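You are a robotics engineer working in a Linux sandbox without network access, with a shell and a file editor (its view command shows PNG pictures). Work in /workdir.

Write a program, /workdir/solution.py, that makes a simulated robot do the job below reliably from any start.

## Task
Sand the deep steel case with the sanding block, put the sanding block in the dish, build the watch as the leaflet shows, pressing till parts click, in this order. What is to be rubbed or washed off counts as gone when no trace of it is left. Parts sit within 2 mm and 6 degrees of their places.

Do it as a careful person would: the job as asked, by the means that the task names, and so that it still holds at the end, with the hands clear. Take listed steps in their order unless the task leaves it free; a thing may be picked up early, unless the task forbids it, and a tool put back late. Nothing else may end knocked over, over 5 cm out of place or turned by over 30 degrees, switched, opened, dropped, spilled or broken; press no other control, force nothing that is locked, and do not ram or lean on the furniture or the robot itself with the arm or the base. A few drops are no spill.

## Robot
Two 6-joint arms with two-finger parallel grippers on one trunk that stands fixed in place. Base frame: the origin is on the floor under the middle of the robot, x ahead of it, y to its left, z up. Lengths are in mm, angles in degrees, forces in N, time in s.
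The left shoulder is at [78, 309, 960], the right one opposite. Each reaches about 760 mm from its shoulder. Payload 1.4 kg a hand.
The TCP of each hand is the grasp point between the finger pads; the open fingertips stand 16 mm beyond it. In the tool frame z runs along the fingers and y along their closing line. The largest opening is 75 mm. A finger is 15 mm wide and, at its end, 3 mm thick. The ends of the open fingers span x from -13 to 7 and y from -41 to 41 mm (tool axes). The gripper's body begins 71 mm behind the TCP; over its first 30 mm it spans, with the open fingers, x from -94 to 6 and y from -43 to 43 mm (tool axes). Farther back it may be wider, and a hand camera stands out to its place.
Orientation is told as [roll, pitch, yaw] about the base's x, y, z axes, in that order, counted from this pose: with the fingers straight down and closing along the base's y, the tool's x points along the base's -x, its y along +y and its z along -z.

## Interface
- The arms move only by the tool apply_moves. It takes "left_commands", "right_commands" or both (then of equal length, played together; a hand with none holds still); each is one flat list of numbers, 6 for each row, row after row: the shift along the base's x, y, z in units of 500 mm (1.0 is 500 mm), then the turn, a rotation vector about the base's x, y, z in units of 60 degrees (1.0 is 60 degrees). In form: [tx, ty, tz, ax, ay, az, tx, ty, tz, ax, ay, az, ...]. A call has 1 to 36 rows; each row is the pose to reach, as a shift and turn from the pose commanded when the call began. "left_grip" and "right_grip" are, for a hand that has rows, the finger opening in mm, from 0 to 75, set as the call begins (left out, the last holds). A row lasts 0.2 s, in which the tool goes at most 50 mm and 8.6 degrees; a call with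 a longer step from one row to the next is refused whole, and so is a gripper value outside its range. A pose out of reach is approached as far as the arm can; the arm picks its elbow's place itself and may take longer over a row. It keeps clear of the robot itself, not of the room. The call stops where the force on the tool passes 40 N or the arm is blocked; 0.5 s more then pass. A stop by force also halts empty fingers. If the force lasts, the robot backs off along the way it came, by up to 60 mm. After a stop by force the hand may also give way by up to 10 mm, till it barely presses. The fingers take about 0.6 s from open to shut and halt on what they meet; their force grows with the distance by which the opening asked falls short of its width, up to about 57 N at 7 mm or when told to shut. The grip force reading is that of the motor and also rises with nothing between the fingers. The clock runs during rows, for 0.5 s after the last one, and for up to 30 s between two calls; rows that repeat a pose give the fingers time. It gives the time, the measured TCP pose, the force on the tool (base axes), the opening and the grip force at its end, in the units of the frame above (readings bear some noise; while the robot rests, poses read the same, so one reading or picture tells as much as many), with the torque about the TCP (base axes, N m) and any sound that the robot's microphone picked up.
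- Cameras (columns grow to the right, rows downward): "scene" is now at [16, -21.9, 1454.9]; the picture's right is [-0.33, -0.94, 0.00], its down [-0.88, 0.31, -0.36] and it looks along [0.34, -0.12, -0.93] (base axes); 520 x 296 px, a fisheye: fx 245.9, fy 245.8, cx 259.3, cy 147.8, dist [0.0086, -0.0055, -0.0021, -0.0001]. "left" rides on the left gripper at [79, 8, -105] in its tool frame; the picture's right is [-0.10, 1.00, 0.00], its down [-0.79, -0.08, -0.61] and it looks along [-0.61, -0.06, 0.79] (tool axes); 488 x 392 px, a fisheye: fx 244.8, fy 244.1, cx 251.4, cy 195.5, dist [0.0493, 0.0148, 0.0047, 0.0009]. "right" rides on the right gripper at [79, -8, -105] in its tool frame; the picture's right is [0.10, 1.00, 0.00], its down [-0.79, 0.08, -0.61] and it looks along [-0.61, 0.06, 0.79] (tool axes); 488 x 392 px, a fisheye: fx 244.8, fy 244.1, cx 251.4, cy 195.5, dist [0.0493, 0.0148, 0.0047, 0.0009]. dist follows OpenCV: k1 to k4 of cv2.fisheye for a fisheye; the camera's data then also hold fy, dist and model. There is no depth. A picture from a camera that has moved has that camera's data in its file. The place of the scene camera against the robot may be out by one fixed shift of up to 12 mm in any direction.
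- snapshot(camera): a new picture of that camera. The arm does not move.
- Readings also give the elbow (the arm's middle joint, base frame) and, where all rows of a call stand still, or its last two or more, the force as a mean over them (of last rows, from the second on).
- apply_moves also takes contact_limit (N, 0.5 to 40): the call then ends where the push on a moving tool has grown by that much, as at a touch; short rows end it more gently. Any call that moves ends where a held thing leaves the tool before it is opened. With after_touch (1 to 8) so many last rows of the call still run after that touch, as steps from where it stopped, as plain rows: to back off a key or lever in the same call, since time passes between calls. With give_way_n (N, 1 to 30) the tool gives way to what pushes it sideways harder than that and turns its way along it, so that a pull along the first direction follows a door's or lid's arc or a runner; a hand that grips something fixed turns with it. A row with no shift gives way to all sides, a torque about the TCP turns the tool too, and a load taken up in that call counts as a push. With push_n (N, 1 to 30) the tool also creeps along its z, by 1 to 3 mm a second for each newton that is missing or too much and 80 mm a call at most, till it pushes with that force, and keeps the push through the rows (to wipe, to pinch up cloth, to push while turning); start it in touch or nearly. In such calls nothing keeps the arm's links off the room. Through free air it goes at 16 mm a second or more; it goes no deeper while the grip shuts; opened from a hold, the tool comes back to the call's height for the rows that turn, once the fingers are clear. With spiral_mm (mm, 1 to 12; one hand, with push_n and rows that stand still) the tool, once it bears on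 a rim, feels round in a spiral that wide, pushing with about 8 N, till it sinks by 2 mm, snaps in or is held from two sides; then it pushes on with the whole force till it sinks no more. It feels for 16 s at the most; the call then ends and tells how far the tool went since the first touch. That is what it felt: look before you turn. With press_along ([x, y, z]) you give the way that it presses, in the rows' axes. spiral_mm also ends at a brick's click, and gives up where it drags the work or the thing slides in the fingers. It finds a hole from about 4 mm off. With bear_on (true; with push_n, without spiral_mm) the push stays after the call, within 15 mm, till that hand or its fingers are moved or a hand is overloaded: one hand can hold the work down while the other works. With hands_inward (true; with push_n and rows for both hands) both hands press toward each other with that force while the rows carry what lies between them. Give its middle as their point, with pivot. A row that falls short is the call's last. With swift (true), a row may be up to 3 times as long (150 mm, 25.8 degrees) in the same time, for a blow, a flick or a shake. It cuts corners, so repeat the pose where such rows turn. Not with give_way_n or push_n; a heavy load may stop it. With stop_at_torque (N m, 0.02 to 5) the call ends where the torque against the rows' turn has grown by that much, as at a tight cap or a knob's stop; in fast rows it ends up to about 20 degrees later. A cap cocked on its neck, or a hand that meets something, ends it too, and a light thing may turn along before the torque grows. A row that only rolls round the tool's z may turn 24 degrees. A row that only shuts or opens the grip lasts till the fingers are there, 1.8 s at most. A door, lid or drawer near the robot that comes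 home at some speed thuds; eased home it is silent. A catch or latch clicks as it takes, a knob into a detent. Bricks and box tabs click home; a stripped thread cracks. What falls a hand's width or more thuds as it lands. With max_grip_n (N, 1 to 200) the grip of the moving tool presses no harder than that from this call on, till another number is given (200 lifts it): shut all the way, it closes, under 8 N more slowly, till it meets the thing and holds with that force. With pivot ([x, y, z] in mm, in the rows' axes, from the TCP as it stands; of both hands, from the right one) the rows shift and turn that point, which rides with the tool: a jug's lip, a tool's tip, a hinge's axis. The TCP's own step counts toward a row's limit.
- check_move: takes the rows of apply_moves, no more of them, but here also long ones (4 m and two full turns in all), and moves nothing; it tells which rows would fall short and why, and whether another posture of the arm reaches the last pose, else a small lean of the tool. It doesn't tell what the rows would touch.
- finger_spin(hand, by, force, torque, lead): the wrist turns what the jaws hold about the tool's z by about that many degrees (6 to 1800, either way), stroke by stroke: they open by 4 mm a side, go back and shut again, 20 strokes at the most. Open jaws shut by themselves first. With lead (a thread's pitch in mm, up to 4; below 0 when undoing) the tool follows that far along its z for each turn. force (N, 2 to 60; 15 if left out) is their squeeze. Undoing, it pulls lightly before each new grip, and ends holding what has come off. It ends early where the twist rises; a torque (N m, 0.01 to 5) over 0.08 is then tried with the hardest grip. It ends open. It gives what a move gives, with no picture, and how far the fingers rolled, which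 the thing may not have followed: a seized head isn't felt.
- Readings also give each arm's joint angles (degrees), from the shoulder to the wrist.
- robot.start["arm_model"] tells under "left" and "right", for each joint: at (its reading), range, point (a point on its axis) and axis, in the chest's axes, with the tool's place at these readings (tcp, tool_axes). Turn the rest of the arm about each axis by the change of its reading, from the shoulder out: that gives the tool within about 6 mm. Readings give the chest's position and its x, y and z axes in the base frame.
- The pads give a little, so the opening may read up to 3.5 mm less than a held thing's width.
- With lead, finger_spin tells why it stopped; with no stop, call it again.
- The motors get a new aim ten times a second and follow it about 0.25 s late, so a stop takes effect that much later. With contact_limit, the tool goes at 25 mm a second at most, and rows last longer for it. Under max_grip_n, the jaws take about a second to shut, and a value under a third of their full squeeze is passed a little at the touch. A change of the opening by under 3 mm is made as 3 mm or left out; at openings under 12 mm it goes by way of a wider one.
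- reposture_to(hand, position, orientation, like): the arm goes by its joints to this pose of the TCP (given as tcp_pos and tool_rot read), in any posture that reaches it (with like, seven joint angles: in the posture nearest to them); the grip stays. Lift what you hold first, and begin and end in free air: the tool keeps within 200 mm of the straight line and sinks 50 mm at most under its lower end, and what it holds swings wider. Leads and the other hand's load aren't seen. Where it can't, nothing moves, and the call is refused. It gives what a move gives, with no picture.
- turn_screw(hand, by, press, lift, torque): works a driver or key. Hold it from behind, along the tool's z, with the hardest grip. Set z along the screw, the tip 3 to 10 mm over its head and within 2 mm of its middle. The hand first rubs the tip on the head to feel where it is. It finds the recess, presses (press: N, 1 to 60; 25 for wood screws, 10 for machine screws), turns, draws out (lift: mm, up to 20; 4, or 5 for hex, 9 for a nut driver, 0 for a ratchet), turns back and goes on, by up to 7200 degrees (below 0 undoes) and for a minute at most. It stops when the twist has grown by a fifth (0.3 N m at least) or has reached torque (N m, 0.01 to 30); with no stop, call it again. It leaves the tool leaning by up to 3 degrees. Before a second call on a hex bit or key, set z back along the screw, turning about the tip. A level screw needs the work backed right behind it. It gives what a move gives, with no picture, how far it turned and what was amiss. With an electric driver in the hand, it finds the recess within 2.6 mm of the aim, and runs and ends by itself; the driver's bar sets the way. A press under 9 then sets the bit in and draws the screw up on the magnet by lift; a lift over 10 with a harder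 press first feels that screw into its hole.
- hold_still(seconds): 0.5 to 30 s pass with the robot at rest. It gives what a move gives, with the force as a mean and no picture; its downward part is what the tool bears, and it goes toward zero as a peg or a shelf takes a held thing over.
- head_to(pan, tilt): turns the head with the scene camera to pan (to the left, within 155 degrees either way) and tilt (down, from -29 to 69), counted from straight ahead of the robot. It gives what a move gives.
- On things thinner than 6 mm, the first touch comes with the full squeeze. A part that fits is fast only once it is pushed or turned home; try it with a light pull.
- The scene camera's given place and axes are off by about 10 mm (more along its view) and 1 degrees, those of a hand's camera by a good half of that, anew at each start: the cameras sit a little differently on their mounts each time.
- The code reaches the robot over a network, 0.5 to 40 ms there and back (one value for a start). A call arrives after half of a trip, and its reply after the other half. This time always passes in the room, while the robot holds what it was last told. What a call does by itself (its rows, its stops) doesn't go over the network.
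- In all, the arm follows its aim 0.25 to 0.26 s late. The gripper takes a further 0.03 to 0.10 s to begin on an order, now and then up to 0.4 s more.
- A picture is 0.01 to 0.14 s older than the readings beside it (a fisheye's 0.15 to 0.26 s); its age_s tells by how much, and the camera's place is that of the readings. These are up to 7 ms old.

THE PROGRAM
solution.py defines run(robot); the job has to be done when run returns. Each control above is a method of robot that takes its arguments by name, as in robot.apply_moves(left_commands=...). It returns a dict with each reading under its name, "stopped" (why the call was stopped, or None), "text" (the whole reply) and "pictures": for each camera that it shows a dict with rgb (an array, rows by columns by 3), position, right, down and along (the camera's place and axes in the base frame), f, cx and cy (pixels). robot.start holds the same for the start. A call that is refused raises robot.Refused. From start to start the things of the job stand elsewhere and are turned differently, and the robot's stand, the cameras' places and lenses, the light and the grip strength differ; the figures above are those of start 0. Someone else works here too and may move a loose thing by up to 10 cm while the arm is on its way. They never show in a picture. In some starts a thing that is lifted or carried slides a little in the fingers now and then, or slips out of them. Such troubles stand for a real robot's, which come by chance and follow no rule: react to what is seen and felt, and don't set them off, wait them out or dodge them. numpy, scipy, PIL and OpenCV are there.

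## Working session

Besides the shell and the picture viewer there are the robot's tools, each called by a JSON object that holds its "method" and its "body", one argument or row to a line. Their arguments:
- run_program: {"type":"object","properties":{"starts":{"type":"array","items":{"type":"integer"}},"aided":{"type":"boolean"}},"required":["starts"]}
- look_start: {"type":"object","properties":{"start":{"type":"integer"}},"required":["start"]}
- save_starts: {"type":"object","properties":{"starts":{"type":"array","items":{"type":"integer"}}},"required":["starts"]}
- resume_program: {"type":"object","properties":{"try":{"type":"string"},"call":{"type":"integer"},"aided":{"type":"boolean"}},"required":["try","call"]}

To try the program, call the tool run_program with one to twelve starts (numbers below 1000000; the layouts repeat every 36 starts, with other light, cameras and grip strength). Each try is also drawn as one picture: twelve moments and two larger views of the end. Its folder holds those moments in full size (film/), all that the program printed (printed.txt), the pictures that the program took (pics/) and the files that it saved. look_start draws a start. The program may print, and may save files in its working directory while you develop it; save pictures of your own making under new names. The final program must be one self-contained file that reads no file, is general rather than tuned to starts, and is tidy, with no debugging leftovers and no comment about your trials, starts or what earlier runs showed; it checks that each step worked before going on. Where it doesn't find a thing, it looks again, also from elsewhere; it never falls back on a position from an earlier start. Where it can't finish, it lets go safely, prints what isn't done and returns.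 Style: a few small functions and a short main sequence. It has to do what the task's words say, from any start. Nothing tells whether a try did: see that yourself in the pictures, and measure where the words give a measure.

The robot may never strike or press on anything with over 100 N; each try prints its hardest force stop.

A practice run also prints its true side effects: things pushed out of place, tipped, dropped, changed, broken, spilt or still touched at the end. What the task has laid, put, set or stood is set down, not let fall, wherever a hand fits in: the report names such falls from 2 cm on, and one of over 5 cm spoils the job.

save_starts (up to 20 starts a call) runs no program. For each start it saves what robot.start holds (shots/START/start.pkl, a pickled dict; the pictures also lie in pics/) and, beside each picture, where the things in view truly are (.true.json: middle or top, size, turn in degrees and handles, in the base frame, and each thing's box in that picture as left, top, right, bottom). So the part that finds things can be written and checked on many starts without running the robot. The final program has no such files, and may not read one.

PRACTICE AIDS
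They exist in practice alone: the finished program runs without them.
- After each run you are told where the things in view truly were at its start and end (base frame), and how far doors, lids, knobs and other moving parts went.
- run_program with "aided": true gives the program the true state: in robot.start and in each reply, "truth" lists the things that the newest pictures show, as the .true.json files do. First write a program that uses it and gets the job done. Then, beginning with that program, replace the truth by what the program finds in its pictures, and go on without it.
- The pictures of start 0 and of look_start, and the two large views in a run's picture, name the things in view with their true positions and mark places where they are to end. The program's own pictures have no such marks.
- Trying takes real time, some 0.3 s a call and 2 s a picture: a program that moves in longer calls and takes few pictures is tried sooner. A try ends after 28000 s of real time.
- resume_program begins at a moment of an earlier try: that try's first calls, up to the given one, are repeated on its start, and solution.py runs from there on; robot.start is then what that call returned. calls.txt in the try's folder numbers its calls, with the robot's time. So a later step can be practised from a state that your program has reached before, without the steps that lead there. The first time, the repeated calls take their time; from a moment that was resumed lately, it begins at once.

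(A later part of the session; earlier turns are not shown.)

```bash
cd /workdir && cmp solution.py /tmp/clean_070.py && echo same && python3 dev/ru11.py 71 348 349 350 351 352 353; ls -la v/a.png
```

```text
same
348 rubs 16 looks [564, 1097] 1097
349 rubs 16 looks [564, 1151] 1151
350 rubs 16 looks [564, 1123] 1123
351 rubs 16 looks [590, 1081] 1081
352 rubs 16 looks [603, 1095] 1095
353 rubs 16 looks [570, 1106] 1106
-rw-r--r-- 1 agent agent 2287544 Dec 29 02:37 v/a.png
```

View /workdir/v/a.png

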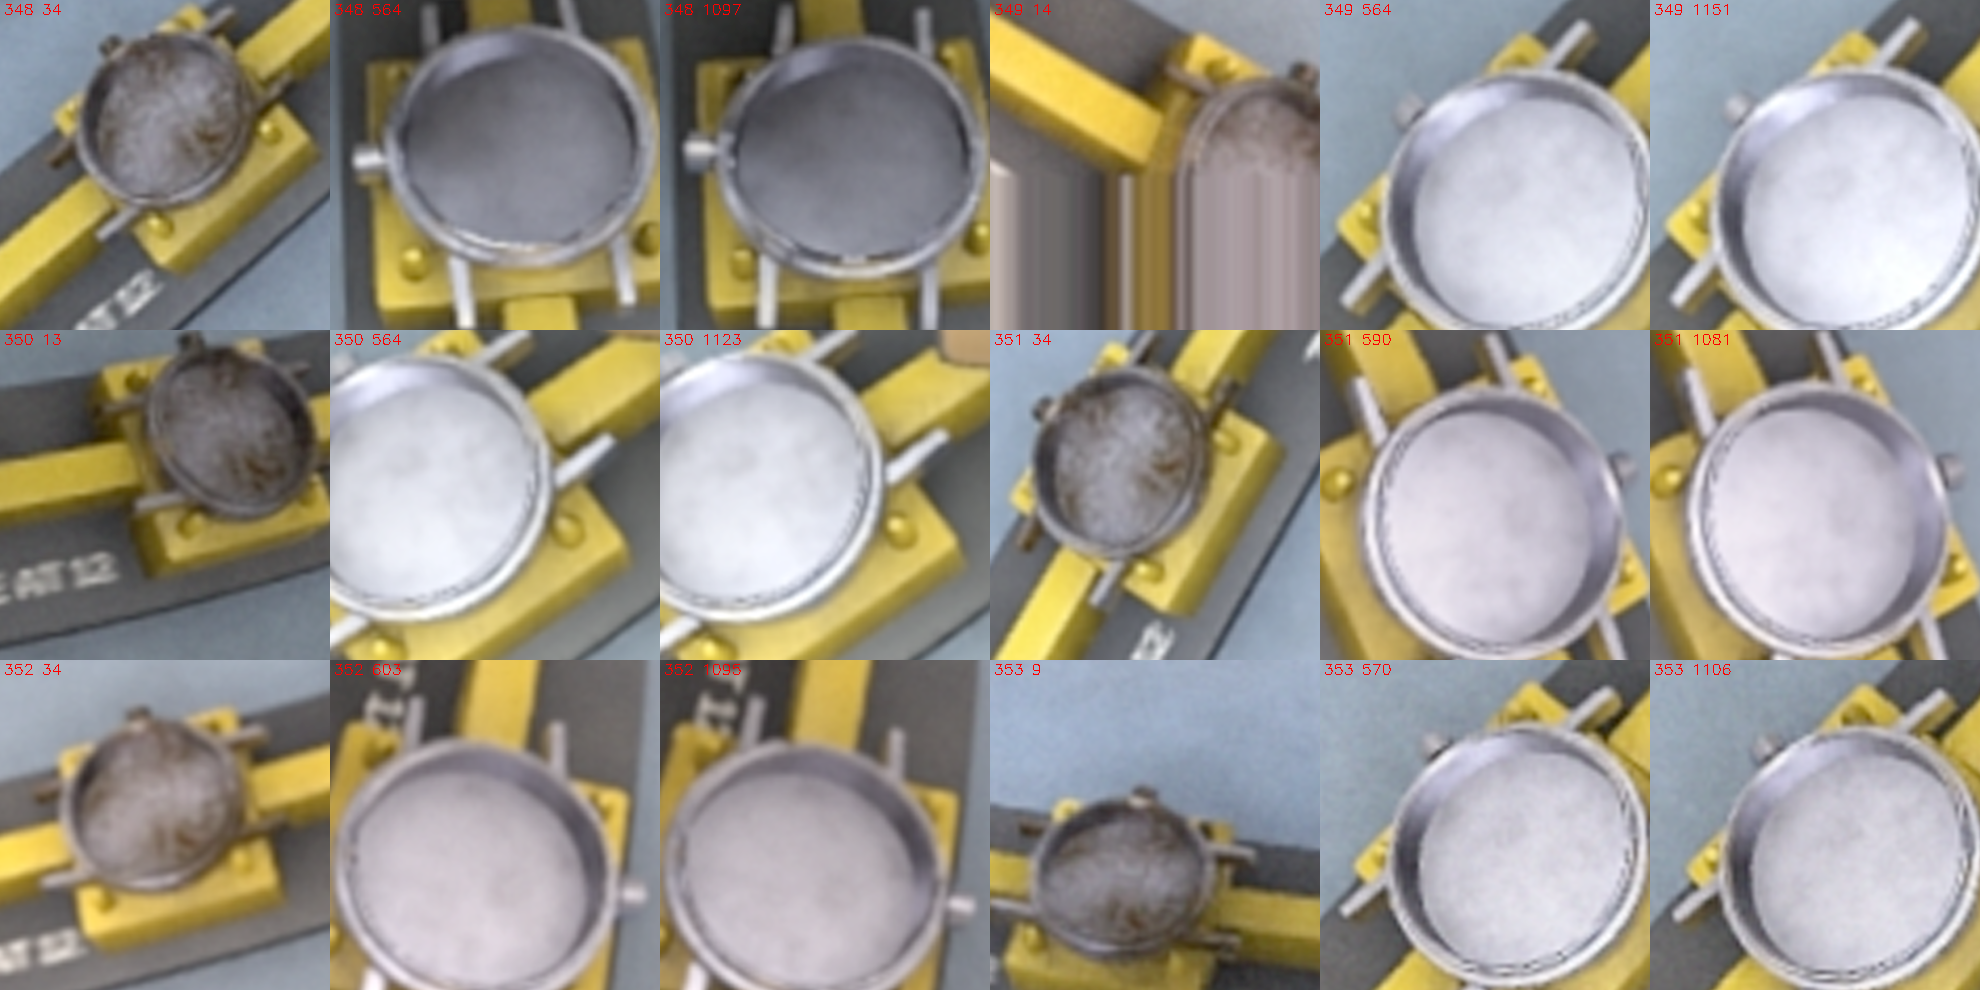

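```bash
cd /workdir && cp v/a.png v/ru_348.png && python3 dev/ru11.py 71 354 355 356 357 358 359; cat dev/ru11.py | head -50
```

```text
354 rubs 16 looks [565, 1051] 1051
355 rubs 16 looks [606, 1138] 1138
356 rubs 16 looks [561, 1046] 1046
357 rubs 16 looks [618, 1104] 1104
358 rubs 16 looks [559, 1047] 1047
359 rubs 24 looks [564, 1068, 1605] 1605
# ru11.py RUN START... : clean runs; the case before sanding and at the look after each round
import sys,glob,json,re,cv2,numpy as np
run=int(sys.argv[1]); rows=[]
def proj(j,p):
    l=np.array([j['right'],j['down'],j['along']])@(np.array(p)-j['position']); r=np.hypot(*l[:2]); a=np.arctan2(r,l[2])
    return l[:2]/r*a*np.polyval([*j['dist'][::-1],1],a*a)*[j['f'],j['fy']]+[j['cx'],j['cy']]
def tip(j): return np.array(j['position'])+144*np.array(j['along'])-11*np.array(j['down'])
for st in map(int,sys.argv[2:]):
    D=f'/workdir/runs/{run:03d}_start{st}'; calls=[l.split() for l in open(D+'/calls.txt') if l[0].isdigit()]
    F={int(re.search(r'/(\d+)_',p[len(D):])[1]):p for p in glob.glob(D+'/pics/*.json') if 'true' not in p and 'scene' not in p}
    C=[int(c[0]) for c in calls if c[3]=='snapshot']; F=dict(zip(C,[F[k] for k in sorted(F) if k]))
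    rubs=[k for k in range(1,len(C)) if C[k]-C[k-1]>44]
    J={n:json.load(open(F[n])) for n in C}; case=np.mean([tip(J[C[k-1]]) for k in rubs],0); case[2]=765
    after=[C[k] for k in rubs if J[C[k]]['position'][2]>895 and np.linalg.norm(tip(J[C[k]])[:2]-case[:2])>25 and np.hypot(*(J[C[k]]['position']-case)[:2])<130 and abs(J[C[k]]['position'][2]-920)<22]
    ends=[C[k] for k in rubs[7::8]]; last=C[rubs[-1]]
    pick=[min(C[:rubs[0]-3],key=lambda n:np.linalg.norm(J[n]['position']-case)+300*(J[n]['position'][2]<930)),ends[0],last]
    print(st,'rubs',len(rubs),'looks',ends,last)
    for n in pick:
        im=cv2.imread(F[n][:-4]+'png'); c=proj(J[n],case); s=4.2
        im=cv2.getRectSubPix(cv2.resize(im,None,fx=s,fy=s,interpolation=cv2.INTER_CUBIC),(330,330),tuple(map(float,c*s)))
        im=(255*(im[::-1,::-1]/255.)**.75).astype(np.uint8).copy(); cv2.putText(im,f'{st} {n}',(3,14),0,.5,(0,0,255),1); rows.append(im)
while len(rows)%6: rows.append(0*rows[0])
cv2.imwrite('/workdir/v/a.png',np.vstack([np.hstack(rows[k:k+6]) for k in range(0,len(rows),6)]))
```

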